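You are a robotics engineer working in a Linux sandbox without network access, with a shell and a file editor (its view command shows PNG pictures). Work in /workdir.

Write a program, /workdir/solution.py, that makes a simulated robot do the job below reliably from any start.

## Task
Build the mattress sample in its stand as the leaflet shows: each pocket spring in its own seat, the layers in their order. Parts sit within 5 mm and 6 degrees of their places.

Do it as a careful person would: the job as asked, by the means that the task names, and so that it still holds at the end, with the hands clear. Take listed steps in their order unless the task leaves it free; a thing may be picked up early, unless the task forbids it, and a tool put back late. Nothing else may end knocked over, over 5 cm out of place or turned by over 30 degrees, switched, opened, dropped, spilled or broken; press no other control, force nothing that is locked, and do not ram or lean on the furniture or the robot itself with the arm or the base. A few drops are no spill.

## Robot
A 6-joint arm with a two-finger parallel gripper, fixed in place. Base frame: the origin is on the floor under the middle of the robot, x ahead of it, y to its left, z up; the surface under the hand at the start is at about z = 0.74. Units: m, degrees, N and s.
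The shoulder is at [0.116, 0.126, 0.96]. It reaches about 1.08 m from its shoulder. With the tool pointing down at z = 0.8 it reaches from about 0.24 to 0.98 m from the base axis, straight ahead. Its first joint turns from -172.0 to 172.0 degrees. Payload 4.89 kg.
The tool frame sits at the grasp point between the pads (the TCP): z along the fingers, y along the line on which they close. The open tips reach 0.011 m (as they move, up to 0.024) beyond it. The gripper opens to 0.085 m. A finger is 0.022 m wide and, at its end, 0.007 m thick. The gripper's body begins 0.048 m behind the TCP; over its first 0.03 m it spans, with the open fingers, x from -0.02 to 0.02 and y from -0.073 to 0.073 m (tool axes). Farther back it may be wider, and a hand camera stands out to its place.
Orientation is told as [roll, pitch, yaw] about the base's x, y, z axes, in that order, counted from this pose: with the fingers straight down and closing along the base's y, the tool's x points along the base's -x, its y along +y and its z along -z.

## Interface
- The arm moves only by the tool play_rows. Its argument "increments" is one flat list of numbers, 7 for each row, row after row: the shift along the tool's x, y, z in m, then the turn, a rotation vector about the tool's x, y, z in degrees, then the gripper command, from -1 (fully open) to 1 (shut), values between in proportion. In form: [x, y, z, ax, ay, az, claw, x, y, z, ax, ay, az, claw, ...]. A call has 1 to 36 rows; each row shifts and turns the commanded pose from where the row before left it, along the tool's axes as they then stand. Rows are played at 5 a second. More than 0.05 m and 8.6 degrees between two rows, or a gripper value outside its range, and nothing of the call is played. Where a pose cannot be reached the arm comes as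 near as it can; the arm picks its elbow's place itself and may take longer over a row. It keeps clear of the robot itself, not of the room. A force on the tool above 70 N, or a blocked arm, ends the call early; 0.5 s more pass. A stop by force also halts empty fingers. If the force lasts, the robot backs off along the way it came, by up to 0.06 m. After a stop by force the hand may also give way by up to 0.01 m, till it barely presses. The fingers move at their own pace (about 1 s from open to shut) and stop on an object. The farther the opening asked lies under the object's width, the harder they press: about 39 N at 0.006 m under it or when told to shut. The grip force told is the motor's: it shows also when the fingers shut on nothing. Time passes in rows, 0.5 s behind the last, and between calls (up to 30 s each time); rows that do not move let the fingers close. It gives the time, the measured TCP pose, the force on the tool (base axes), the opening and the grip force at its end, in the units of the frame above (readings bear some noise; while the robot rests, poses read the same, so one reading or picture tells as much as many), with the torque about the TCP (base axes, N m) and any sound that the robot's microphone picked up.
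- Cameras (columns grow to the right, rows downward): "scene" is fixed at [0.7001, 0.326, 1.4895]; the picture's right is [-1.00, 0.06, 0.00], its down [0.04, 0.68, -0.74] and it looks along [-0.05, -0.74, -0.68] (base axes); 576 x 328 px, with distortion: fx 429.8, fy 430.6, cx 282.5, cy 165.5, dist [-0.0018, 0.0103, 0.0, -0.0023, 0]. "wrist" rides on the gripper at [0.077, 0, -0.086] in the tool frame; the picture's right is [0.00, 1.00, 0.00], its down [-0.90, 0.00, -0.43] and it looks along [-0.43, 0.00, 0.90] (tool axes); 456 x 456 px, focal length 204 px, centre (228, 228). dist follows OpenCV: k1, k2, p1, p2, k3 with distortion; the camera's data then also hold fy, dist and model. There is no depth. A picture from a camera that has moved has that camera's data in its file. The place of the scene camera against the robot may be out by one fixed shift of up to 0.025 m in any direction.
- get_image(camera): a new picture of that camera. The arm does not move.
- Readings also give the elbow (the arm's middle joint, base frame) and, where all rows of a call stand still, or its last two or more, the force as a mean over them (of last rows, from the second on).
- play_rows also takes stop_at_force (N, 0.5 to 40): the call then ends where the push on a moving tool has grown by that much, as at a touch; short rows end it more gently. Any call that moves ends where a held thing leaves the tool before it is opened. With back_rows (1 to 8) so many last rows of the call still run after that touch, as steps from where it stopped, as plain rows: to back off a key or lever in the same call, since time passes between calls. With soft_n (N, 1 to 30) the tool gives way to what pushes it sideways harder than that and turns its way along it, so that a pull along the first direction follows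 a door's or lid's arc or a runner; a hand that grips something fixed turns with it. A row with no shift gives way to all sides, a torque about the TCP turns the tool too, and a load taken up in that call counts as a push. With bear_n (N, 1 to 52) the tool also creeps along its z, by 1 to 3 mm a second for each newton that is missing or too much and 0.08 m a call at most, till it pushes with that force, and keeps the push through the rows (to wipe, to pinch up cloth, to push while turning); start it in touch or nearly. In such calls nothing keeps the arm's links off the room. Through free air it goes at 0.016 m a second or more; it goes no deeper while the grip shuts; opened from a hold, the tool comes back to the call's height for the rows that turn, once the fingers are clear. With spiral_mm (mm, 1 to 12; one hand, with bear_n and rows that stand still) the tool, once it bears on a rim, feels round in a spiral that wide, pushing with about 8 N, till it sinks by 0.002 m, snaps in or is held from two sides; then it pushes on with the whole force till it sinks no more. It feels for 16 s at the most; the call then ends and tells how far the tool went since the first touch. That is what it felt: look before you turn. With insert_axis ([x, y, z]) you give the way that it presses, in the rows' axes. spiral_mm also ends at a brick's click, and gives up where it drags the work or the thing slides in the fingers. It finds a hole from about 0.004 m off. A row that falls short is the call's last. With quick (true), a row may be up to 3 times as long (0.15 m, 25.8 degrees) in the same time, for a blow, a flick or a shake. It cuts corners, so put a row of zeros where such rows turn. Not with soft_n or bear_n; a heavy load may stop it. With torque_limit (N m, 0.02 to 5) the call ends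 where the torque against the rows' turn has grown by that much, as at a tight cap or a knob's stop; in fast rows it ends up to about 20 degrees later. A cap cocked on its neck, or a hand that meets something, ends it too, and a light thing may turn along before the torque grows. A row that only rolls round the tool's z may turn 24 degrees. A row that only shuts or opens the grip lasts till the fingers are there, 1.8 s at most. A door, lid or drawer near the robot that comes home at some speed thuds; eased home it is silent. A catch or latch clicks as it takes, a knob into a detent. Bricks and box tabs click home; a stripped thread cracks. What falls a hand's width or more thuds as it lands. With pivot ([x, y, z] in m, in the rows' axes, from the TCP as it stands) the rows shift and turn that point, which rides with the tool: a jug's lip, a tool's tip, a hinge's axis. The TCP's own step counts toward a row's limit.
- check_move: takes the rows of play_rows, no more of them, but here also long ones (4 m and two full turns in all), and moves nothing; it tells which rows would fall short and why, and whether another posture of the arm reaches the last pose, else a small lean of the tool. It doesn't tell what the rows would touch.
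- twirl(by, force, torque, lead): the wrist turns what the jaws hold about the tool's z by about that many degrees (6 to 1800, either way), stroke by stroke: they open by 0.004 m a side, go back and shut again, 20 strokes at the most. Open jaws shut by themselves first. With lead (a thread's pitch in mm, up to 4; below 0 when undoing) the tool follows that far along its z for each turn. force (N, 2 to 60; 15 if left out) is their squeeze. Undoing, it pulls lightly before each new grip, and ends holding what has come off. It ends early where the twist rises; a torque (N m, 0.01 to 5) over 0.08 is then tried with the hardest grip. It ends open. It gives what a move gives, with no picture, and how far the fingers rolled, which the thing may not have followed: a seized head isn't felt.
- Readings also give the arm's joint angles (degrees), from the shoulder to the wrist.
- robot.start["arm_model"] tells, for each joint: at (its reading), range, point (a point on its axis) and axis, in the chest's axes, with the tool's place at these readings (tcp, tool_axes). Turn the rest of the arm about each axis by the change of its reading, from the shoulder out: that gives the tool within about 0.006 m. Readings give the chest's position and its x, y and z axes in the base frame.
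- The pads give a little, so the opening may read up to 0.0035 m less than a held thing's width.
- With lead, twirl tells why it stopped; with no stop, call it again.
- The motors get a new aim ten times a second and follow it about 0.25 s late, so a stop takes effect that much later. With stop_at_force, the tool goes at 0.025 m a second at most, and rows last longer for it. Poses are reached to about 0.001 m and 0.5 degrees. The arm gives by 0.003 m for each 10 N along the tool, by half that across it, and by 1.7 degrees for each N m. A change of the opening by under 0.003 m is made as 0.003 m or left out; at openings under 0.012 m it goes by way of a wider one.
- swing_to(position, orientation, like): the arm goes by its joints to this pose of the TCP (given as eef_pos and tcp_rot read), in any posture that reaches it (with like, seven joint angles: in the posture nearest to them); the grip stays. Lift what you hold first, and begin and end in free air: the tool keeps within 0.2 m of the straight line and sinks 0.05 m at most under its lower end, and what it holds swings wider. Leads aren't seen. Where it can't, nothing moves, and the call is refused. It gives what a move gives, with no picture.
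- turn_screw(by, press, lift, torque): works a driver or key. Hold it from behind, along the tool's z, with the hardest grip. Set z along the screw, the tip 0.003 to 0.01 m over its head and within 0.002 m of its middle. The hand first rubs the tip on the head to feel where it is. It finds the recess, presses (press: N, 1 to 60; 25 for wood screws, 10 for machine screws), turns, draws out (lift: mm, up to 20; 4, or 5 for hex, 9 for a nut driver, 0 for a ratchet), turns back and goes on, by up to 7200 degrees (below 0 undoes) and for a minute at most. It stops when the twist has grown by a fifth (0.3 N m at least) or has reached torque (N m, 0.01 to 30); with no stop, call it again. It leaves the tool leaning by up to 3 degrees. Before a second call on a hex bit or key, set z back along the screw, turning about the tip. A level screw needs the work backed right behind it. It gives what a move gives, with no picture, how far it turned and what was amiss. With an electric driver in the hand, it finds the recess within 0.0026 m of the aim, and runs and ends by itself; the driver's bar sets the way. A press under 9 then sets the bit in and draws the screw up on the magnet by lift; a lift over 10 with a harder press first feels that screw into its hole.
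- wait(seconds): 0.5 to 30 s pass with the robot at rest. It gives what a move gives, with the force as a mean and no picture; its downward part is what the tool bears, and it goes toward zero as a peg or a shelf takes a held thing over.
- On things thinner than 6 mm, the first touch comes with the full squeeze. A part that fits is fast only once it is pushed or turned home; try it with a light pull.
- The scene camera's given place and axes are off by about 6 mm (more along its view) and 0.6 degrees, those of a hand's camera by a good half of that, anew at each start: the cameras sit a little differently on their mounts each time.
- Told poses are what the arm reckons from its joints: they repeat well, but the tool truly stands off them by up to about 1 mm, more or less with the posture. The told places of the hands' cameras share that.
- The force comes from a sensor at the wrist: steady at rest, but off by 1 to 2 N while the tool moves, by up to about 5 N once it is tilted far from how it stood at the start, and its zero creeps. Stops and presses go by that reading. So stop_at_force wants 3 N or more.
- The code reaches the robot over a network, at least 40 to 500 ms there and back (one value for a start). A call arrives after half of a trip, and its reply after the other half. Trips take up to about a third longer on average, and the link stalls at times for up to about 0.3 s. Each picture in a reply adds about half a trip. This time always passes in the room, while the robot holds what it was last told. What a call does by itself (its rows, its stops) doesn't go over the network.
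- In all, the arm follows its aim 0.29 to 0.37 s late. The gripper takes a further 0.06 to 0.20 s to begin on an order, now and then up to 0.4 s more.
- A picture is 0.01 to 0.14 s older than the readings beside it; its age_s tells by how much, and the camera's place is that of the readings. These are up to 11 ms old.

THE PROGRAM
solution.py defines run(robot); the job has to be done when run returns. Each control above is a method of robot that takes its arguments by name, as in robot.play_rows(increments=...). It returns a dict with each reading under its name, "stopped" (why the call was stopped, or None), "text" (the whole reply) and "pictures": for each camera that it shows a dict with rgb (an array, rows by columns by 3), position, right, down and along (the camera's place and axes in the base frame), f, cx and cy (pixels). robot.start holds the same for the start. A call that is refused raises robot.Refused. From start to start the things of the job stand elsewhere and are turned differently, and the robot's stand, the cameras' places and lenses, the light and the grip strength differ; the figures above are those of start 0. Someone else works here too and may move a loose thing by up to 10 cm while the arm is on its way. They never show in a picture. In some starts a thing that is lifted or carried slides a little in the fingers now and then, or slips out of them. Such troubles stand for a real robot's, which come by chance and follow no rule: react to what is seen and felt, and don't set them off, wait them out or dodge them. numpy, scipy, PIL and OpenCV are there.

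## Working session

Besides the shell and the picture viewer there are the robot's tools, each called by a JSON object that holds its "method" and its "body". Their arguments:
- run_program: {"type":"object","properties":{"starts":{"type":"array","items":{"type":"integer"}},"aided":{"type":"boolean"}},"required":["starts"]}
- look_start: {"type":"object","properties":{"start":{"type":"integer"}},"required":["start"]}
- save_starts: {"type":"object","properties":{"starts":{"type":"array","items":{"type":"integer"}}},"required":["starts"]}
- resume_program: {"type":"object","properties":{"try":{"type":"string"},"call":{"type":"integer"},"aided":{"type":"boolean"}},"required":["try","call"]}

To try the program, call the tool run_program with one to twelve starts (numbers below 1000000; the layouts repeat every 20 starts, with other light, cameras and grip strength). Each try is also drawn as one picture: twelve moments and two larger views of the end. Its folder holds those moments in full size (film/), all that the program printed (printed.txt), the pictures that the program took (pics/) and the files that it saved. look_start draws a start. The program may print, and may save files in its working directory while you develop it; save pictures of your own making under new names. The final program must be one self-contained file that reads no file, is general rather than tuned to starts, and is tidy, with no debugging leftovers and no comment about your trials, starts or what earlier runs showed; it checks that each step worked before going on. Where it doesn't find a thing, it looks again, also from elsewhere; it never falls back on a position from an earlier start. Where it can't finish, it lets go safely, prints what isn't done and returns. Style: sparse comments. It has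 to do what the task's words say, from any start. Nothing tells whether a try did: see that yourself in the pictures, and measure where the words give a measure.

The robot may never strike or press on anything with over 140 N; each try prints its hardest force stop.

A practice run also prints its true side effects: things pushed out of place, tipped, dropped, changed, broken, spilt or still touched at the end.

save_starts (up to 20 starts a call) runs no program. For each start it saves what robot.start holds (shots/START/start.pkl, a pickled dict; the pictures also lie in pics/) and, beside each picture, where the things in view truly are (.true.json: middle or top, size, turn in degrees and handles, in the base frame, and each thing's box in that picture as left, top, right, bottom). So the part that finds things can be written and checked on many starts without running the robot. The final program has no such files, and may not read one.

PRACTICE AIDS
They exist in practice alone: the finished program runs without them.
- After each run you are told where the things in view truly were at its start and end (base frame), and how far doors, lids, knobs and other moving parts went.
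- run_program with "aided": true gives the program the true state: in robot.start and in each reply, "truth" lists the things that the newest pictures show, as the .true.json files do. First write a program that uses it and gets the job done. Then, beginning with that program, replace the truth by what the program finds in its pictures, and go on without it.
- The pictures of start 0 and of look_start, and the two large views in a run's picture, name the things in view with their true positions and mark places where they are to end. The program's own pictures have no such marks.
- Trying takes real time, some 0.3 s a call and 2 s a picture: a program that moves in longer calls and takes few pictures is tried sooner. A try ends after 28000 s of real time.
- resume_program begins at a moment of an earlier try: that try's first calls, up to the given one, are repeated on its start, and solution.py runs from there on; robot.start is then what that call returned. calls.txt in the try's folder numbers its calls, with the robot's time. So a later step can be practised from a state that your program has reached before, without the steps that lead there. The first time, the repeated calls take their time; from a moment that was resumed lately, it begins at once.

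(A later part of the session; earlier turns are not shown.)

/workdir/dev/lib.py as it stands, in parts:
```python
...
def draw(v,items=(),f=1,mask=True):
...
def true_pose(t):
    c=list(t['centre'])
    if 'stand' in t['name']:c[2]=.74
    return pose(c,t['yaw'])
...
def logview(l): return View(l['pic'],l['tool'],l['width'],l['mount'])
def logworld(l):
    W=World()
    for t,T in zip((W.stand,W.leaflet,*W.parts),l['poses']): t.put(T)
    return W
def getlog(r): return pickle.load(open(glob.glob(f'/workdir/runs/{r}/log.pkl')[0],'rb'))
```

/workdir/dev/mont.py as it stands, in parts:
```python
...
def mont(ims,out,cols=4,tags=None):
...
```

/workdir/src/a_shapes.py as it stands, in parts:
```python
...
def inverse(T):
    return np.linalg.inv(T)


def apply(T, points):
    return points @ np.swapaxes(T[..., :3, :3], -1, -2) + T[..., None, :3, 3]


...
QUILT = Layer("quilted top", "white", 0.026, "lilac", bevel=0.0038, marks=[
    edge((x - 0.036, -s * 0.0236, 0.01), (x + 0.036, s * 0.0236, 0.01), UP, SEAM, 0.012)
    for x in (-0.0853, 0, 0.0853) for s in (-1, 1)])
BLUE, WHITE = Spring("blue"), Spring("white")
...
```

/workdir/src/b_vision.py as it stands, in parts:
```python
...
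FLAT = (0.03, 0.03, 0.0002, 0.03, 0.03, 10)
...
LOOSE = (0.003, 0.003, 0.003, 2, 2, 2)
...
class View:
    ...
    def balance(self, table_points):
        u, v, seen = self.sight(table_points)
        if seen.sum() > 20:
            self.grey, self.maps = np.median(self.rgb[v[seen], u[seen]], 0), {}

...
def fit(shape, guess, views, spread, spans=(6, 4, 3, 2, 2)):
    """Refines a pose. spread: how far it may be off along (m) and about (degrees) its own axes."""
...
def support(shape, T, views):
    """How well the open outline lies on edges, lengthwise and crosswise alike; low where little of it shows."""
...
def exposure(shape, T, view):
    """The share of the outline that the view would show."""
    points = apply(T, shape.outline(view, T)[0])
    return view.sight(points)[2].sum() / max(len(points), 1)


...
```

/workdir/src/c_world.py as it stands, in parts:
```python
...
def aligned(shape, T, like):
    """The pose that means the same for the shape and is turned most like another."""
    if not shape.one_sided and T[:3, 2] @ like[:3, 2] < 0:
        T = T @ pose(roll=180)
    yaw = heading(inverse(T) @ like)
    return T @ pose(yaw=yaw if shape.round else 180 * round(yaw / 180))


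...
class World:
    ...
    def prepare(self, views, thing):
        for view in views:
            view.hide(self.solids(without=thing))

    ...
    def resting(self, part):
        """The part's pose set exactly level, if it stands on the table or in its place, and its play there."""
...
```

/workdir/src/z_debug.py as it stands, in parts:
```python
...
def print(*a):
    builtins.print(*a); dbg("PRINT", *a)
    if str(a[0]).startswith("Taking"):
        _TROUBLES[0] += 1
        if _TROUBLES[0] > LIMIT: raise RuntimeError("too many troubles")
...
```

```bash
cd /workdir && python3 -m dev.t_starts | grep -E "^shots/[23]..\b"
```

```text
shots/209 [-0.0027, -0.5601, 1.0306] [-110.1, 9.5, 0.0, 96.3, 105.8, 90.0, -110.1] [-3.1] [-110.]
shots/234 [0.0516, -0.4998, 1.0597] [-106.6, -0.2, 0.0, 102.5, 102.3, 89.9, -106.4] [0.4] [-106.]
shots/235 [-0.1352, -0.3636, 1.1044] [80.7, -90.0, 0.0, 80.4, -9.6, 90.0, 80.8] [-30.2] [-137.]
shots/249 [-0.1327, -0.3652, 1.1038] [81.2, -90.1, 0.0, 80.5, -9.6, 90.0, 81.0] [-29.8] [-137.]
shots/265 [-0.1271, -0.3664, 1.1043] [81.9, -90.1, 0.0, 80.7, -9.4, 90.0, 82.0] [-29.1] [-136.]
shots/285 [-0.0177, -0.6126, 1.0769] [-109.7, 15.6, 0.0, 81.9, 97.4, 90.0, -109.7] [-2.8] [-110.]
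shots/295 [-0.132, -0.3653, 1.1037] [81.3, -90.1, 0.0, 80.5, -9.6, 90.0, 81.2] [-29.7] [-137.]
shots/314 [-0.1265, -0.3669, 1.1036] [82.0, -90.1, 0.0, 80.7, -9.4, 90.0, 82.1] [-28.9] [-136.]
shots/345 [0.0007, -0.56, 0.9998] [-109.8, 10.7, 0.0, 99.5, 110.2, 90.0, -109.8] [-2.8] [-110.]
shots/374 [-0.0192, -0.4871, 1.0361] [-115.0, -0.3, 0.0, 106.1, 105.8, 90.0, -115.0] [-8.] [-115.]
shots/385 [-0.021, -0.5533, 1.0062] [-112.2, 9.9, 0.0, 99.6, 109.5, 90.0, -112.1] [-5.2] [-112.]
```

```bash
cd /workdir && cat > dev/tmp.py <<'E'
from dev.lib import *
ims=[]
L=getlog('034_start140');l=L[35];v=logview(l);W=logworld(l);q=W.parts[-1];W.balance(v);W.prepare([v],q)
g,play=W.resting(q);T=fit(QUILT,g,[v],play);F_=fit(QUILT,g,[v],LOOSE);print(exposure(QUILT,g,v),support(QUILT,T,[v]),support(QUILT,F_,[v]),(inverse(g)@T)[:3,3]*1000,l['tool'][:3,3]-g[:3,3])
t=[t for t in l['truth'] if 'quilt' in t['name']][0];TT=aligned(QUILT,true_pose(t),g);print((inverse(g)@TT)[:3,3]*1000,support(QUILT,fit(QUILT,TT,[v],FLAT),[v]))
ims.append(draw(v,[(QUILT,T)]))
L=getlog('034_start182')
for i in (24,25,26):
    l=L[i];v=logview(l);ims.append(draw(v,[(BLUE,l['tool']@l['seat'])] if l['held'] is not None else [],mask=False))
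    if l['held'] is not None:
        t=min([t for t in l['truth'] if 'spring' in t['name']],key=lambda t:np.linalg.norm(t['centre']-l['tool'][:3,3]));print(t,apply(inverse(l['tool']),np.array([t['centre']]))*1000,l['seat'][:3,3]*1000)
mont(ims,'pics/w.png',4)
E
python3 -m dev.tmp
```

```text
0.45569620253164556 0.555064433077245 0.581684154614452 [-7.86 -2.04 -0.02] [-0.12 -0.1   0.09]
[-0.15  2.36  0.  ] 0.7845925242686129
{'name': 'pocket spring', 'centre': [0.574, -0.568, 0.931], 'size': [0.051, 0.051, 0.1], 'yaw': -120.0, 'tilt': 14, 'foot_top_z': [0.874, 0.989]} [[16.98 -7.35 51.6 ]] [-0.48  0.   30.71]
{'name': 'pocket spring', 'centre': [0.537, -0.633, 0.808], 'size': [0.051, 0.051, 0.1], 'yaw': -119.0, 'tilt': 14, 'foot_top_z': [0.751, 0.866]} [[17.4  -7.27 51.7 ]] [-0.48  0.   30.71]
```

View /workdir/pics/w.png

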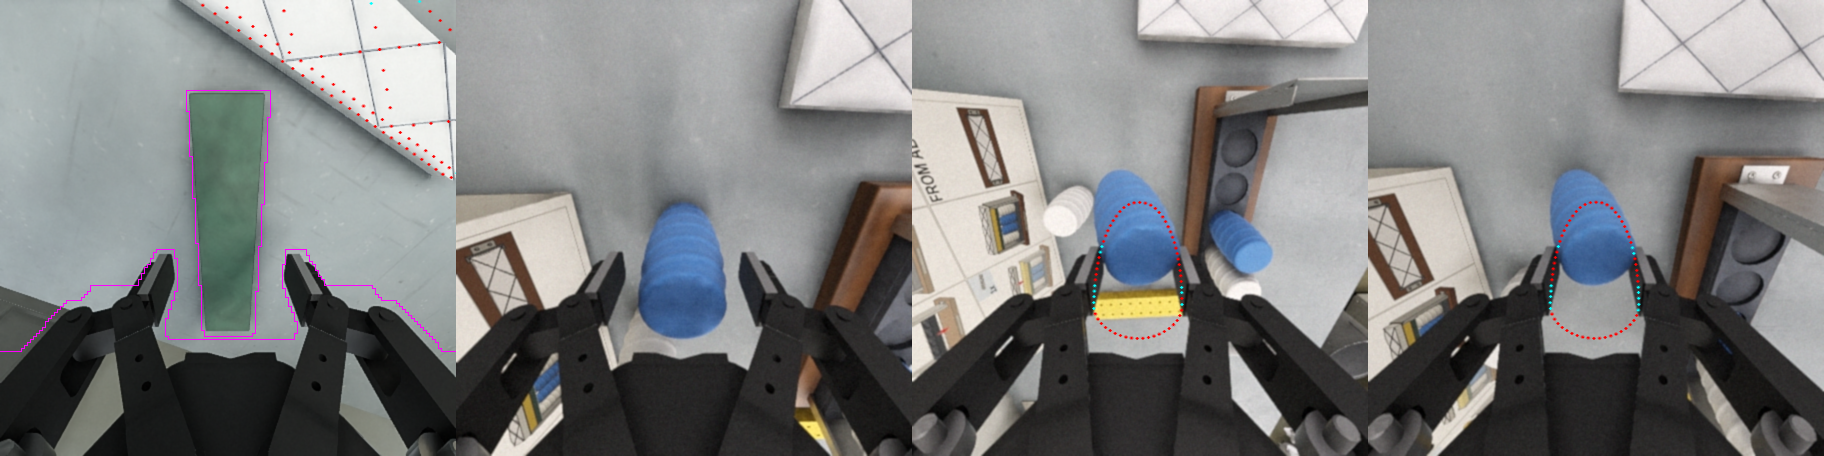

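```bash
cd /workdir && ls && wc -l src/*.py && cat src/z_debug.py && cat build.sh && ./build.sh dev
```

```text
__pycache__
build.sh
dev
pics
runs
shots
solution.py
src
src_bak1
src_bak2
start0
  315 src/a_shapes.py
  283 src/b_vision.py
  221 src/c_world.py
  125 src/d_arm.py
  297 src/e_plan.py
  359 src/f_job.py
  108 src/z_debug.py
 1708 total


# ================================================================ DEV ONLY
import pickle, time, traceback, builtins
_LOG, _OUT = [], open("debug.txt", "w")
def dbg(*a):
    _OUT.write(" ".join(str(x) for x in a) + "\n"); _OUT.flush()
_TROUBLES = [0]
def print(*a):
    builtins.print(*a); dbg("PRINT", *a)
    if str(a[0]).startswith("Taking"):
        _TROUBLES[0] += 1
        if _TROUBLES[0] > LIMIT: raise RuntimeError("too many troubles")
LIMIT = 10
def mm(v): return np.round(np.asarray(v) * 1000, 1).tolist()
class _Spy:
    def __init__(s, r): s.r, s.start, s.Refused, s.truth, s.t, s.n = r, r.start, r.Refused, None, 0, 0
    def play_rows(s, **k):
        r = s.r.play_rows(**k); s.t = r["time"]; s.last = r; s.n += 1
        if r["stopped"] or "out of reach" in r["text"]: dbg("   stop", s.n, r["stopped"], r["eef_pos"], r["ft_force"], r["width"], r["grasp_force"], "" if r["stopped"] else r["text"][:200])
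        return r
    def swing_to(s, **k): s.n += 1; r = s.r.swing_to(**k); dbg('SWING', r['joint angles']); return r
    def wait(s, **k):
        r = s.r.wait(**k); s.n += 1; dbg("   wait", r["width"], r["grasp_force"]); return r
    def check_move(s, **k):
        r = s.r.check_move(**k); s.n += 1
        if "fall short" in r["text"]: dbg("   check", r["text"][:150])
        return r
    def get_image(s, **k):
        r = s.r.get_image(**k); s.truth = r.get("truth"); s.pic = r["pictures"][k["camera"]]; s.n += 1
        return r
def _wrap(cls, name, after):
    f = getattr(cls, name)
    def g(self, *a, **k):
        r = f(self, *a, **k); after(self, r, *a); return r
    setattr(cls, name, g)
def _true(shape, T):
    ts = [t for t in (SPY.truth or [])[:8] if t["name"] in getattr(shape, "name", "stand") or (shape.round and "spring" in t["name"])]
    if T is None or not ts: return ""
    t = min(ts, key=lambda t: np.linalg.norm(t["centre"] - T[:3, 3]))
    return f"err {mm((T[:3, 3] - t['centre']) @ JOB.world.stand.pose[:3, :3])} tilt {t['tilt']}"
def _rel(T):
    if T is None: return None
    D = inverse(JOB.world.stand.pose) @ T
    return f"{mm(D[:3, 3])} yaw {heading(D):.1f} tilt {tilt(D):.1f}"
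def _view(job, v):
    import sys
    tag = [sys._getframe(k).f_code.co_name for k in (2, 3)]
    _LOG.append(dict(cam="wrist", pic=SPY.pic, tool=job.arm.tool, width=job.arm.opening, truth=SPY.truth, mount=job.mount, tag=tag[0] + "<" + tag[1], call=SPY.n,
                     poses=[t.pose for t in (job.world.stand, job.world.leaflet, *job.world.parts)], held=job.held and job.world.parts.index(job.held), seat=job.seat))
    cam = inverse(job.arm.tool @ pose((.077, 0, -.086)) @ pose(pitch=-25.5) @ pose(yaw=90)) @ v.told
    dbg(f" pic {len(_LOG) - 1} call {SPY.n} t {SPY.t} {tag} z {job.arm.tool[2, 3]:.3f} w {job.arm.opening} f {job.arm.squeeze} cam {mm(cam[:3, 3])}")
_wrap(Job, "view", _view)
_wrap(Job, "measure_held", lambda j, r, v: dbg("   held", mm(j.seat[:3, 3]), np.round(np.degrees(to_twist(DOWN @ j.seat)[3:]), 1).tolist(), "at", _rel(j.held.pose), _true(j.held.shape, j.held.pose)))
_wrap(Job, "between_fingers", lambda j, r, p, *a: dbg(f"   fingers {r[0]:.2f}"))
_wrap(Job, "go", lambda j, r, g, *a: dbg("   go", mm((inverse(g) @ j.arm.tool)[:3, 3]), np.round(np.degrees(to_twist(inverse(g) @ j.arm.tool)[3:]), 2).tolist()))
_wrap(Job, "feel", lambda j, r, g, *a: dbg("   feel", mm((inverse(g) @ j.arm.tool)[:3, 3]), np.round(np.degrees(to_twist(inverse(g) @ j.arm.tool)[3:]), 2).tolist(), SPY.last["ft_force"]))
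_wrap(Job, "survey", lambda j, r: dbg("SURVEY mount", mm(j.mount[:3, 3]), "stand", mm(j.world.stand.pose[:2, 3]), "leaflet", _rel(j.world.leaflet.pose), *[f"\n    {p.shape.name} {_rel(p.pose)} {_true(p.shape, p.pose)}" for p in j.world.parts]))
_wrap(World, "track", lambda w, r, p, v: r is not None and (len(v) == 1 or not r) and dbg("   track", p.shape.name, r, _rel(p.pose), p.pose is not None and f"{support(p.shape, p.pose, v):.2f}", _true(p.shape, p.pose)))
_wrap(World, "find", lambda w, r, p, v, *a: dbg("   find", p.shape.name, len(v), _rel(r), r is not None and f"{rate(p.shape, r, v):.2f}", _true(p.shape, r)))
_wrap(World, "track_stand", lambda w, r, v: r is not None and dbg("   stand", r, mm(w.stand.pose[:2, 3]), f"{heading(w.stand.pose):.2f} {support(STAND, w.stand.pose, v):.2f} exp {exposure(STAND, w.stand.pose, v[0]):.2f}"))
_wrap(World, "stand_stays", lambda w, r, v: dbg("   stays", r, f"{support(STAND, w.stand.pose, [v]):.2f} exp {exposure(STAND, w.stand.pose, v):.2f}"))
_wrap(Planner, "next_move", lambda p, r: dbg("MOVE" if r[2] else "PUSH", r[0].shape.name, r[1], "tool in part", mm((inverse(r[0].pose) @ (r[2] or r[3])[0])[:3, 3]), f"lean {180 - tilt((r[2] or r[3])[0]):.0f}", r[3] and mm((r[3][1] - r[3][0])[:3, 3] @ p.world.stand.pose[:3, :3]) or ""))
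DROPS = 0.0
RESUME = None
_insert, _dropped = Job.insert, set()
def _faulty(job, slot, target):
    k = job.world.parts.index(job.held)
    if k not in _dropped:
        _dropped.add(k)
        rng = np.random.default_rng([k, int(1e5 * abs(job.mount[0, 3]))])
        if rng.random() < DROPS:
            above = raised(target @ inverse(job.seat), job.planner.headroom(job.held, target, slot))
            job.go(between(job.arm.tool, above, 20)[rng.integers(4, 20)])
            dbg("INJECT drop", job.held.shape.name, _rel(job.held.pose)); job.arm.let_go(); job.arm.grip(SHUT); job.mind()
    return _insert(job, slot, target)
Job.insert = _faulty
FLIP = False
_advance, _flipped = Job.advance, set()
def _flipping(job):
    global right_side
    slot = job.world.progress()[1][0]
    part = job.world.parts[0 if slot[0] == 0 else -1]
    if FLIP and slot[0] in (0, 4) and slot[0] not in _flipped and part.pose is not None:
        keep, right_side = right_side, lambda s, T, v: T
        part.put(part.pose @ pose(roll=180)); dbg("INJECT flip")
        try:
            for _ in range(3):
                _advance(job)
                if part.pose is None or part.pose[2, 2] > -0.5: _flipped.add(slot[0]); break
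        finally: right_side = keep
    else: _advance(job)
Job.advance = _flipping
def run(robot):
    global SPY, JOB
    SPY = _Spy(robot); t0 = time.process_time()
    JOB = Job(SPY)
    if RESUME:
        L = pickle.load(open(f"/workdir/runs/{RESUME[0]}/log.pkl", "rb")); JOB.mount, JOB.located = L[RESUME[1]]["mount"], True
        for k, t in enumerate((JOB.world.stand, JOB.world.leaflet, *JOB.world.parts)):
            for l in L[:RESUME[1] + 1]: t.put(l["poses"][k])
        JOB.arm.asked = READY
    try:
        JOB.build(); JOB.finish()
    except Exception:
        dbg(traceback.format_exc()); builtins.print(traceback.format_exc()[-200:])
    dbg("END t", SPY.t, "cpu", round(time.process_time() - t0), "pics", len(_LOG))
    pickle.dump(_LOG, open("log.pkl", "wb"))
#!/bin/sh
cd /workdir
if [ "$1" = dev ]; then cat src/[a-z]_*.py > solution.py; else cat src/[a-y]_*.py > solution.py; fi
python3 -m py_compile solution.py && wc -l solution.py
1708 solution.py
```

{"method": "run_program", "body": {"starts": [114,235,374,385,209], "aided": true}}

```text
start 114: the program ran to its end; ended at 612 s after 329 calls; force stops 0; side effects: none; picture: runs/038_start114/film.png
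truly, at the start (base frame, m): base foam middle [0.439, -0.615, 0.752], turned -82.0 degrees; pocket spring middle [0.2, -0.712, 0.79], turned 165.0 degrees; pocket spring middle [0.099, -0.764, 0.79], turned 162.0 degrees; pocket spring middle [0.215, -0.796, 0.79], turned 16.0 degrees; pocket spring middle [0.013, -0.732, 0.79], turned 107.0 degrees; felt pad middle [-0.318, -0.692, 0.748], turned -175.0 degrees; latex layer middle [0.31, -0.631, 0.752], turned -91.0 degrees; quilted top middle [-0.118, -0.542, 0.753], turned -87.0 degrees
truly, at the end (base frame, m): base foam middle [0.1, -0.571, 0.774], turned 180.0 degrees; felt pad middle [0.101, -0.569, 0.888], turned 180.0 degrees; latex layer middle [0.1, -0.571, 0.908], turned 180.0 degrees; quilted top middle [0.101, -0.569, 0.933], turned 180.0 degrees; sample stand middle [0.1, -0.57, 0.831], turned 180.0 degrees
Taking stock again: the blue spring is not in the fingers as it was taken.
Taking stock again: the white spring slipped out of the fingers.
Taking stock again: the felt pad slipped out of the fingers.
The sample is built.

start 235: the program ran to its end; ended at 439 s after 226 calls; force stops 0; side effects: none; picture: runs/038_start235/film.png
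truly, at the start (base frame, m): base foam middle [0.548, -0.737, 0.752], turned 99.0 degrees; pocket spring middle [0.174, -0.775, 0.79], turned 155.0 degrees; pocket spring middle [0.266, -0.705, 0.79], turned -136.0 degrees; pocket spring middle [0.019, -0.817, 0.79], turned 112.0 degrees; pocket spring middle [0.019, -0.699, 0.79], turned 100.0 degrees; felt pad middle [-0.273, -0.584, 0.748], turned -96.0 degrees; latex layer middle [0.373, -0.639, 0.752], turned -84.0 degrees; quilted top middle [-0.103, -0.6, 0.753], turned -76.0 degrees
truly, at the end (base frame, m): base foam middle [0.15, -0.571, 0.774], turned 0.0 degrees; pocket spring middle [0.177, -0.571, 0.83], turned -136.0 degrees; pocket spring middle [0.123, -0.571, 0.83], turned 104.0 degrees; pocket spring middle [0.068, -0.569, 0.83], turned 101.0 degrees; felt pad middle [0.15, -0.571, 0.888], turned 0.0 degrees; latex layer middle [0.151, -0.569, 0.908], turned 180.0 degrees; quilted top middle [0.15, -0.571, 0.933], turned 0.0 degrees; sample stand middle [0.15, -0.57, 0.831], turned 180.0 degrees
Taking stock again: the base foam slipped out of the fingers.
The sample is built.

start 374: the program ran to its end; ended at 457 s after 227 calls; force stops 0; side effects: none; picture: runs/038_start374/film.png
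truly, at the start (base frame, m): base foam middle [0.439, -0.615, 0.752], turned -82.0 degrees; pocket spring middle [0.2, -0.712, 0.79], turned 165.0 degrees; pocket spring middle [0.099, -0.764, 0.79], turned 162.0 degrees; pocket spring middle [0.215, -0.796, 0.79], turned 16.0 degrees; pocket spring middle [0.013, -0.732, 0.79], turned 107.0 degrees; felt pad middle [-0.318, -0.692, 0.748], turned -175.0 degrees; latex layer middle [0.31, -0.631, 0.752], turned -91.0 degrees; quilted top middle [-0.118, -0.542, 0.753], turned -87.0 degrees; sample stand middle [0.1, -0.57, 0.831], turned 180.0 degrees
truly, at the end (base frame, m): base foam middle [0.101, -0.57, 0.774], turned 180.0 degrees; pocket spring middle [0.183, -0.57, 0.83], turned -165.0 degrees; pocket spring middle [0.129, -0.57, 0.83], turned 164.0 degrees; pocket spring middle [0.075, -0.569, 0.83], turned 10.0 degrees; pocket spring middle [0.02, -0.57, 0.83], turned 106.0 degrees; felt pad middle [0.099, -0.571, 0.888], turned 0.0 degrees; latex layer middle [0.099, -0.57, 0.908], turned -180.0 degrees; quilted top middle [0.1, -0.571, 0.933], turned -180.0 degrees; sample stand middle [0.1, -0.57, 0.831], turned 180.0 degrees
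The sample is built.

start 385: the program ran to its end; ended at 384 s after 194 calls; force stops 0; side effects: none; picture: runs/038_start385/film.png
truly, at the start (base frame, m): base foam middle [0.458, -0.756, 0.752], turned -37.0 degrees; pocket spring middle [0.181, -0.686, 0.79], turned -108.0 degrees; pocket spring middle [-0.008, -0.796, 0.79], turned -121.0 degrees; pocket spring middle [-0.045, -0.698, 0.79], turned 18.0 degrees; pocket spring middle [0.178, -0.772, 0.79], turned -11.0 degrees; felt pad middle [-0.247, -0.618, 0.748], turned 91.0 degrees; latex layer middle [0.261, -0.659, 0.752], turned -89.0 degrees; quilted top middle [-0.161, -0.627, 0.753], turned -86.0 degrees; sample stand middle [0.05, -0.57, 0.831], turned 180.0 degrees; leaflet middle [-0.023, -0.963, 0.873], turned -180.0 degrees
truly, at the end (base frame, m): base foam middle [0.05, -0.571, 0.774], turned 0.0 degrees; pocket spring middle [0.131, -0.572, 0.83], turned -138.0 degrees; pocket spring middle [0.023, -0.57, 0.83], turned -121.0 degrees; pocket spring middle [0.077, -0.571, 0.83], turned 17.0 degrees; pocket spring middle [-0.031, -0.571, 0.83], turned -26.0 degrees; felt pad middle [0.051, -0.57, 0.888], turned 180.0 degrees; latex layer middle [0.05, -0.57, 0.908], turned 180.0 degrees; quilted top middle [0.049, -0.57, 0.933], turned 0.0 degrees; sample stand middle [0.05, -0.57, 0.831], turned -180.0 degrees
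The sample is built.

start 209: the program ran to its end; ended at 470 s after 230 calls; force stops 0; side effects: none; picture: runs/038_start209/film.png
truly, at the start (base frame, m): base foam middle [0.401, -0.654, 0.752], turned -84.0 degrees; pocket spring middle [0.064, -0.811, 0.79], turned 102.0 degrees; pocket spring middle [0.196, -0.684, 0.79], turned -18.0 degrees; pocket spring middle [0.07, -0.695, 0.79], turned 15.0 degrees; pocket spring middle [-0.019, -0.744, 0.79], turned -18.0 degrees; felt pad middle [-0.23, -0.475, 0.748], turned 93.0 degrees; latex layer middle [0.306, -0.587, 0.752], turned -90.0 degrees; quilted top middle [-0.134, -0.594, 0.753], turned -89.0 degrees; sample stand middle [0.1, -0.57, 0.831], turned 180.0 degrees
truly, at the end (base frame, m): base foam middle [0.101, -0.571, 0.774], turned 180.0 degrees; pocket spring middle [0.021, -0.57, 0.83], turned 86.0 degrees; pocket spring middle [0.128, -0.572, 0.83], turned -18.0 degrees; pocket spring middle [0.074, -0.571, 0.83], turned 15.0 degrees; felt pad middle [0.101, -0.57, 0.888], turned 0.0 degrees; latex layer middle [0.099, -0.571, 0.908], turned -180.0 degrees; quilted top middle [0.1, -0.571, 0.933], turned 0.0 degrees; sample stand middle [0.1, -0.57, 0.831], turned 180.0 degrees
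The sample is built.
```

```bash
cd /workdir && python3 -m dev.score '038*'; cat src/a_shapes.py
```

```text
038_start114 1.0 2.8 2.0 2.2 3.6 1.4 1.0 1.4 stand moved 0.0
038_start209 1.4 2.2 2.2 1.4 2.0 1.0 1.4 1.0 stand moved 0.0
038_start235 1.0 1.4 1.0 1.0 1.4 1.0 1.4 1.0 stand moved 0.0
038_start374 1.0 2.0 2.0 2.2 1.0 1.4 1.0 1.0 stand moved 0.0
038_start385 1.0 2.0 1.0 0.0 1.0 1.0 0.0 1.0 stand moved 0.0
"""Builds the mattress sample: base foam, four pocket springs, felt, latex, quilted top.

Poses are 4x4 matrices in the base frame. Things are found by colour, measured by
fitting their outlines to wrist pictures, and moved along collision-checked paths.
"""
from copy import copy
from functools import lru_cache
from itertools import islice, product

import cv2
import numpy as np
from scipy.spatial.transform import Rotation

TABLE = 0.74
BOARD = 0.022
RIM = 0.182
SEATS = (-0.081, -0.027, 0.027, 0.081)
SEAT_DEPTH = 0.006
OPEN, READY, SHUT, POINTED = 0.085, 0.072, 0.032, 0.014
DOWN = np.diag([-1.0, 1.0, -1.0, 1.0])
STEP, HOLE, SEAM, RIDGE, CONTOUR = range(5)
UP = ([0, 0, 1], [0, 0, 1])


# ---------------------------------------------------------------- geometry

def pose(xyz=(0, 0, 0), yaw=0.0, pitch=0.0, roll=0.0):
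    T = np.eye(4)
    T[:3, :3] = Rotation.from_euler("xyz", [roll, pitch, yaw], degrees=True).as_matrix()
    T[:3, 3] = xyz
    return T


def inverse(T):
    return np.linalg.inv(T)


def apply(T, points):
    return points @ np.swapaxes(T[..., :3, :3], -1, -2) + T[..., None, :3, 3]


def shifted(T, by):
    T = T.copy()
    T[..., :3, 3] += by
    return T


def from_twist(twist):
    T = np.zeros(twist.shape[:-1] + (4, 4)) + np.eye(4)
    T[..., :3, :3] = Rotation.from_rotvec(twist[..., 3:]).as_matrix()
    T[..., :3, 3] = twist[..., :3]
    return T


def to_twist(T):
    return np.r_[T[:3, 3], Rotation.from_matrix(T[:3, :3]).as_rotvec()]


def raised(T, by):
    return shifted(T, (0, 0, by))


def unit(v):
    return v / np.maximum(np.linalg.norm(v, axis=-1, keepdims=True), 1e-9)


def wrap(angle):
    return (angle + 180) % 360 - 180


def heading(T):
    return np.degrees(np.arctan2(T[1, 0], T[0, 0]))


def tilt(T):
    return np.degrees(np.arccos(np.clip(T[2, 2], -1, 1)))


def apart(A, B):
    return np.linalg.norm(A[:3, 3] - B[:3, 3])


def turn_between(A, B):
    return np.degrees(np.arccos(np.clip(((A[:3, :3] * B[:3, :3]).sum() - 1) / 2, -1, 1)))


def between(a, b, count):
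    """Poses on the straight way from a to b, without a."""
    share = np.arange(1, count + 1)[:, None] / count
    T = a @ from_twist(share * np.r_[0, 0, 0, to_twist(inverse(a) @ b)[3:]])
    T[:, :3, 3] = a[:3, 3] + share * (b - a)[:3, 3]
    return T


def grid(*axes):
    return np.stack(np.meshgrid(*axes, indexing="ij"), -1).reshape(-1, len(axes))


def ring(radius, z, count, x=0.0, y=0.0):
    a = np.arange(count) * 2 * np.pi / count
    return np.c_[x + radius * np.cos(a), y + radius * np.sin(a), np.full(count, z)]


def ramp(v, low, high):
    return np.clip((v - low) / (high - low), 0, 1)


class Solid:
    """A box whose upright edges may be rounded."""

    def __init__(self, T, half, rounding=0.0):
        self.T, self.half, self.rounding = T, np.asarray(half, float), rounding
        self.extent = np.abs(T[:3, :3]) @ self.half

    @classmethod
    def between(cls, a, b, rounding=0.0):
        a, b = np.array(a), np.array(b)
        return cls(pose((a + b) / 2), np.abs(b - a) / 2, rounding)

    def moved(self, T):
        return Solid(T @ self.T, self.half, self.rounding)

    def distance(self, points):
        q = np.abs((points - self.T[:3, 3]) @ self.T[:3, :3]) - self.half
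        x, y, z = q[..., 0] + self.rounding, q[..., 1] + self.rounding, q[..., 2]
        plan = np.hypot(np.maximum(x, 0), np.maximum(y, 0)) + np.minimum(np.maximum(x, y), 0) - self.rounding
        return np.hypot(np.maximum(plan, 0), np.maximum(z, 0)) + np.minimum(np.maximum(plan, z), 0)

    def depth(self, eye, rays):
        """Where rays from the eye enter the solid; infinite where they miss."""
        origin = (eye - self.T[:3, 3]) @ self.T[:3, :3]
        along = rays @ self.T[:3, :3] + 1e-9
        half = self.half - [0.1 * self.rounding, 0.1 * self.rounding, 0]
        a, b = (-half - origin) / along, (half - origin) / along
        enter, leave = np.minimum(a, b).max(-1), np.maximum(a, b).min(-1)
        return np.where((enter < leave) & (leave > 0), enter, np.inf)

    def surface(self, step):
        axes = [np.linspace(-h, h, max(2, int(np.ceil(2 * h / step)) + 1)) for h in self.half]
        points = grid(*axes)
        points = points[(np.abs(points) > self.half - 1e-6).any(1)]
        if self.rounding:
            core = self.half[:2] - self.rounding
            centre = np.clip(points[:, :2], -core, core)
            out = points[:, :2] - centre
            points[:, :2] = centre + unit(out) * np.minimum(np.linalg.norm(out, axis=1), self.rounding)[:, None]
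        return apply(self.T, points)


def clearance(points, solids, least=0.04):
    """The least distance from the points to the solids, where it lies under the given one."""
    points = points.reshape(-1, 3)
    low, high = points.min(0) - least, points.max(0) + least
    for solid in solids:
        centre = solid.T[:3, 3]
        if (centre + solid.extent > low).all() and (centre - solid.extent < high).all():
            near = points[(np.abs(points - centre) < solid.extent + max(least, 0)).all(1)]
            least = solid.distance(near).min(initial=least)
    return least


# ---------------------------------------------------------------- shapes

def edge(a, b, faces, kind=STEP, step=0.007):
    """Samples of a straight edge: point, tangent, the two face normals, kind."""
    a, b = np.array(a, float), np.array(b, float)
    count = max(2, round(np.linalg.norm(b - a) / step))
    points = a + (np.arange(count)[:, None] + 0.5) / count * (b - a)
    return np.c_[points, np.tile(np.r_[unit(b - a), faces[0], faces[1], kind], (count, 1))]


def box_edges(half, centre=(0, 0, 0)):
    axes, rows = np.eye(3), []
    for k, s, t in product(range(3), (-1, 1), (-1, 1)):
        u, v = s * axes[(k + 1) % 3], t * axes[(k + 2) % 3]
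        ends = centre + (u + v - axes[k]) * half, centre + (u + v + axes[k]) * half
        rows.append(edge(*ends, (u, v), step=(0.009, 0.004, 0.008)[k]))
    return np.vstack(rows)


def hole(x, y, z, radius, count):
    out = ring(1.0, 0.0, count)
    return np.c_[out * radius + [x, y, z], np.cross([0, 0, 1], out), np.tile([0, 0, 1, 0, 0, 1, HOLE], (count, 1))]


class Faceted:
    round = False
    one_sided = False

    def __init__(self, edges, solids):
        self.edges, self.solids = edges, solids

    def outline(self, view, T):
        """Visible edge samples in the shape's frame: points, tangents, kinds."""
        e, eye = self.edges, apply(inverse(T), view.eye[None])[0]
        sight = unit(eye - e[:, :3])
        facing = np.sort([(sight * e[:, 6:9]).sum(1), (sight * e[:, 9:12]).sum(1)], axis=0)
        seen = (facing[1] > 0.05) & ((facing[0] < 0) | (e[:, 12] != CONTOUR))
        for solid in self.solids[1:]:
            seen &= solid.depth(eye, e[:, :3] - eye) > 0.97
        return e[seen, :3], e[seen, 3:6], e[seen, 12].astype(int)


class Layer(Faceted):
    width = 0.056

    def __init__(self, name, colour, height, under=None, marks=(), bevel=0.0008):
        self.name, self.colour, self.height, self.one_sided = name, colour, height, bool(under)
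        self.underside = under and Layer(name, under, height)
        half = np.array([0.128, self.width / 2, height / 2])
        super().__init__(np.vstack([box_edges(half - [0, 0, bevel]), *marks]), [Solid(pose(), half)])
        self.hull = self.solids[0].surface(0.02)
        self.inside = grid(np.linspace(-0.118, 0.118, 9), (-0.019, 0.019), (height / 2 - 0.004,))
        self.around = np.r_[grid(np.linspace(-0.11, 0.11, 5), (-0.043, 0.043), (0,)), grid((-0.143, 0.143), (-0.015, 0.015), (0,))]

    def squeezed(self, opening):
        """Soft layers narrow to the fingers' opening."""
        shape = copy(self)
        shape.edges = self.edges.copy()
        shape.edges[:, [1, 4]] *= min(opening / self.width, 1)
        return shape


class Spring:
    round = True
    one_sided = False
    width = 0.051
    height = 0.1

    def __init__(self, colour):
        self.name, self.colour = colour + " spring", colour
        self.solids = [Solid(pose(), (0.0255, 0.0255, 0.05), 0.0255)]
        levels = np.linspace(-0.0485, 0.0485, 9)
        profile = [(0.0257 - 0.0048 * (z / 0.05) ** 2, z) for z in levels] + [(0.0195, -0.05), (0.0195, 0.05)]
        self.skin = np.vstack([ring(r, z, 48) for r, z in profile])
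        self.hull = self.skin[::4]
        self.inside = np.vstack([ring(0.014, z, 4) for z in (-0.038, -0.012, 0.015)] + [ring(0.014, 0.045, 6)])
        self.around = np.vstack([ring(0.036, z, 7) for z in (-0.02, 0.045)])

    def squeezed(self, opening):
        return self

    def outline(self, view, T):
        """The silhouette, sampled evenly in the picture."""
        uv = view.project(apply(T, self.skin))[0].astype(np.float32)
        order = cv2.convexHull(uv, returnPoints=False)[:, 0]
        order = np.r_[order, order[0]]
        run = np.r_[0, np.cumsum(np.linalg.norm(np.diff(uv[order], axis=0), axis=1))]
        at = np.linspace(0, run[-1], 64, endpoint=False)
        points = np.stack([np.interp(at, run, c) for c in self.skin[order].T], 1)
        return points, unit(np.roll(points, -1, 0) - np.roll(points, 1, 0)), np.full(len(points), STEP)


def stand_shape():
    half = np.array([0.155, 0.055, BOARD / 2])
    edges = [box_edges(half - [0, 0, 0.0008], np.array([0, 0, BOARD / 2 + 0.0003]))]
    solids = [Solid(pose((0, 0, BOARD / 2)), half)]
    for s in (-1, 1):
        edges.append(edge((s * 0.132, -0.031, RIM), (s * 0.132, 0.031, RIM), UP, RIDGE, 0.004))
        edges += [edge((s * 0.121, t * 0.032, RIM), (s * 0.13, t * 0.032, RIM), UP, RIDGE, 0.003) for t in (-1, 1)]
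        edges += [edge((s * x, t * 0.033, 0.06), (s * x, t * 0.033, RIM), ([s * side, 0, 0], [0, t, 0]), CONTOUR, 0.01)
                  for t in (-1, 1) for x, side in ((0.133, 1), (0.119, -1))]
        solids.append(Solid.between((s * 0.129, -0.033, BOARD), (s * 0.133, 0.033, RIM)))
        solids += [Solid.between((s * 0.119, t * 0.029, BOARD), (s * 0.133, t * 0.033, RIM)) for t in (-1, 1)]
    shape = Faceted(np.vstack(edges), solids)
    shape.colour = "wood"
    shape.inside = np.r_[grid(np.linspace(-0.14, 0.14, 9), (-0.043, 0.043), (BOARD,)), grid((-0.06, 0, 0.06), (0,), (BOARD,))]
    shape.around = np.r_[grid(np.linspace(-0.13, 0.13, 5), (-0.08, 0.08), (BOARD,)), grid((-0.18, 0.18), (-0.03, 0.03), (BOARD,))]
    return shape


def leaflet_shape():
    """The sheet leans back from the middle of its lower edge, the origin."""
    lean = pose((0, 0, 0.005), roll=-30)
    front = lean[:3, :3] @ [0, -1, 0]
    corners = apply(lean, np.array([[-0.21, 0, 0], [0.21, 0, 0], [0.21, 0, 0.297], [-0.21, 0, 0.297]]))
    edges = [edge(corners[i - 1], corners[i], (front, front), step=0.015) for i in range(4)]
    shape = Faceted(np.vstack(edges), [Solid.between((-0.21, 0, 0), (0.21, 0.09, 0.297)).moved(lean)])
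    shape.colour = "print"
    shape.inside = apply(lean, grid(np.linspace(-0.185, 0.185, 7), (0,), (0.03, 0.08, 0.15)))
    shape.around = np.r_[grid(np.linspace(-0.2, 0.2, 7), (-0.04,), (0,)), apply(lean, grid((-0.25, 0.25), (0,), (0.02, 0.05, 0.08)))]
    return shape


FOAM = Layer("base foam", "slate", 0.024, "slate", [hole(x, 0, 0.012, 0.0237, 16) for x in SEATS])
FELT = Layer("felt pad", "green", 0.016)
LATEX = Layer("latex layer", "yellow", 0.024)
QUILT = Layer("quilted top", "white", 0.026, "lilac", bevel=0.0038, marks=[
    edge((x - 0.036, -s * 0.0236, 0.01), (x + 0.036, s * 0.0236, 0.01), UP, SEAM, 0.012)
    for x in (-0.0853, 0, 0.0853) for s in (-1, 1)])
BLUE, WHITE = Spring("blue"), Spring("white")
STAND, LEAFLET = stand_shape(), leaflet_shape()


def tip_travel(opening):
    """How much further the fingertips reach than when fully open."""
    return np.sqrt(0.0572 ** 2 - (opening / 2 - 0.005) ** 2) - 0.0432


def hand_solids(opening):
    """The gripper, its camera and the last arm link in the tool frame."""
    y, out = opening / 2, tip_travel(opening)
    knuckle = max(0.0665, 0.0305 + y)
    solids = [Solid.between((-0.02, -0.036, -0.08), (0.02, 0.036, -0.05)),
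              Solid.between((-0.039, -0.039, -0.29), (0.039, 0.039, -0.078), 0.039),
              Solid.between((-0.055, -0.019, -0.112), (-0.03, 0.019, -0.077)),
              Solid.between((0.035, -0.008, -0.128), (0.08, 0.008, -0.102)),
              Solid.between((0.066, -0.015, -0.118), (0.101, 0.015, -0.087))]
    for s in (-1, 1):
        solids += [Solid.between((-0.011, s * y, -0.028 + out), (0.011, s * (y + 0.0075), 0.011 + out)),
                   Solid.between((-0.014, s * (y + 0.001), -0.04 + out), (0.014, s * (y + 0.016), -0.025 + out)),
                   Solid.between((-0.02, s * (y - 0.004), -0.06), (0.02, s * (y + 0.02), -0.031 + out)),
                   Solid.between((-0.014, s * y, -0.06), (0.014, s * (y + 0.031), -0.033 + out)),
                   Solid.between((-0.02, s * 0.02, -0.095), (0.02, s * knuckle, -0.053))]
    return solids
```

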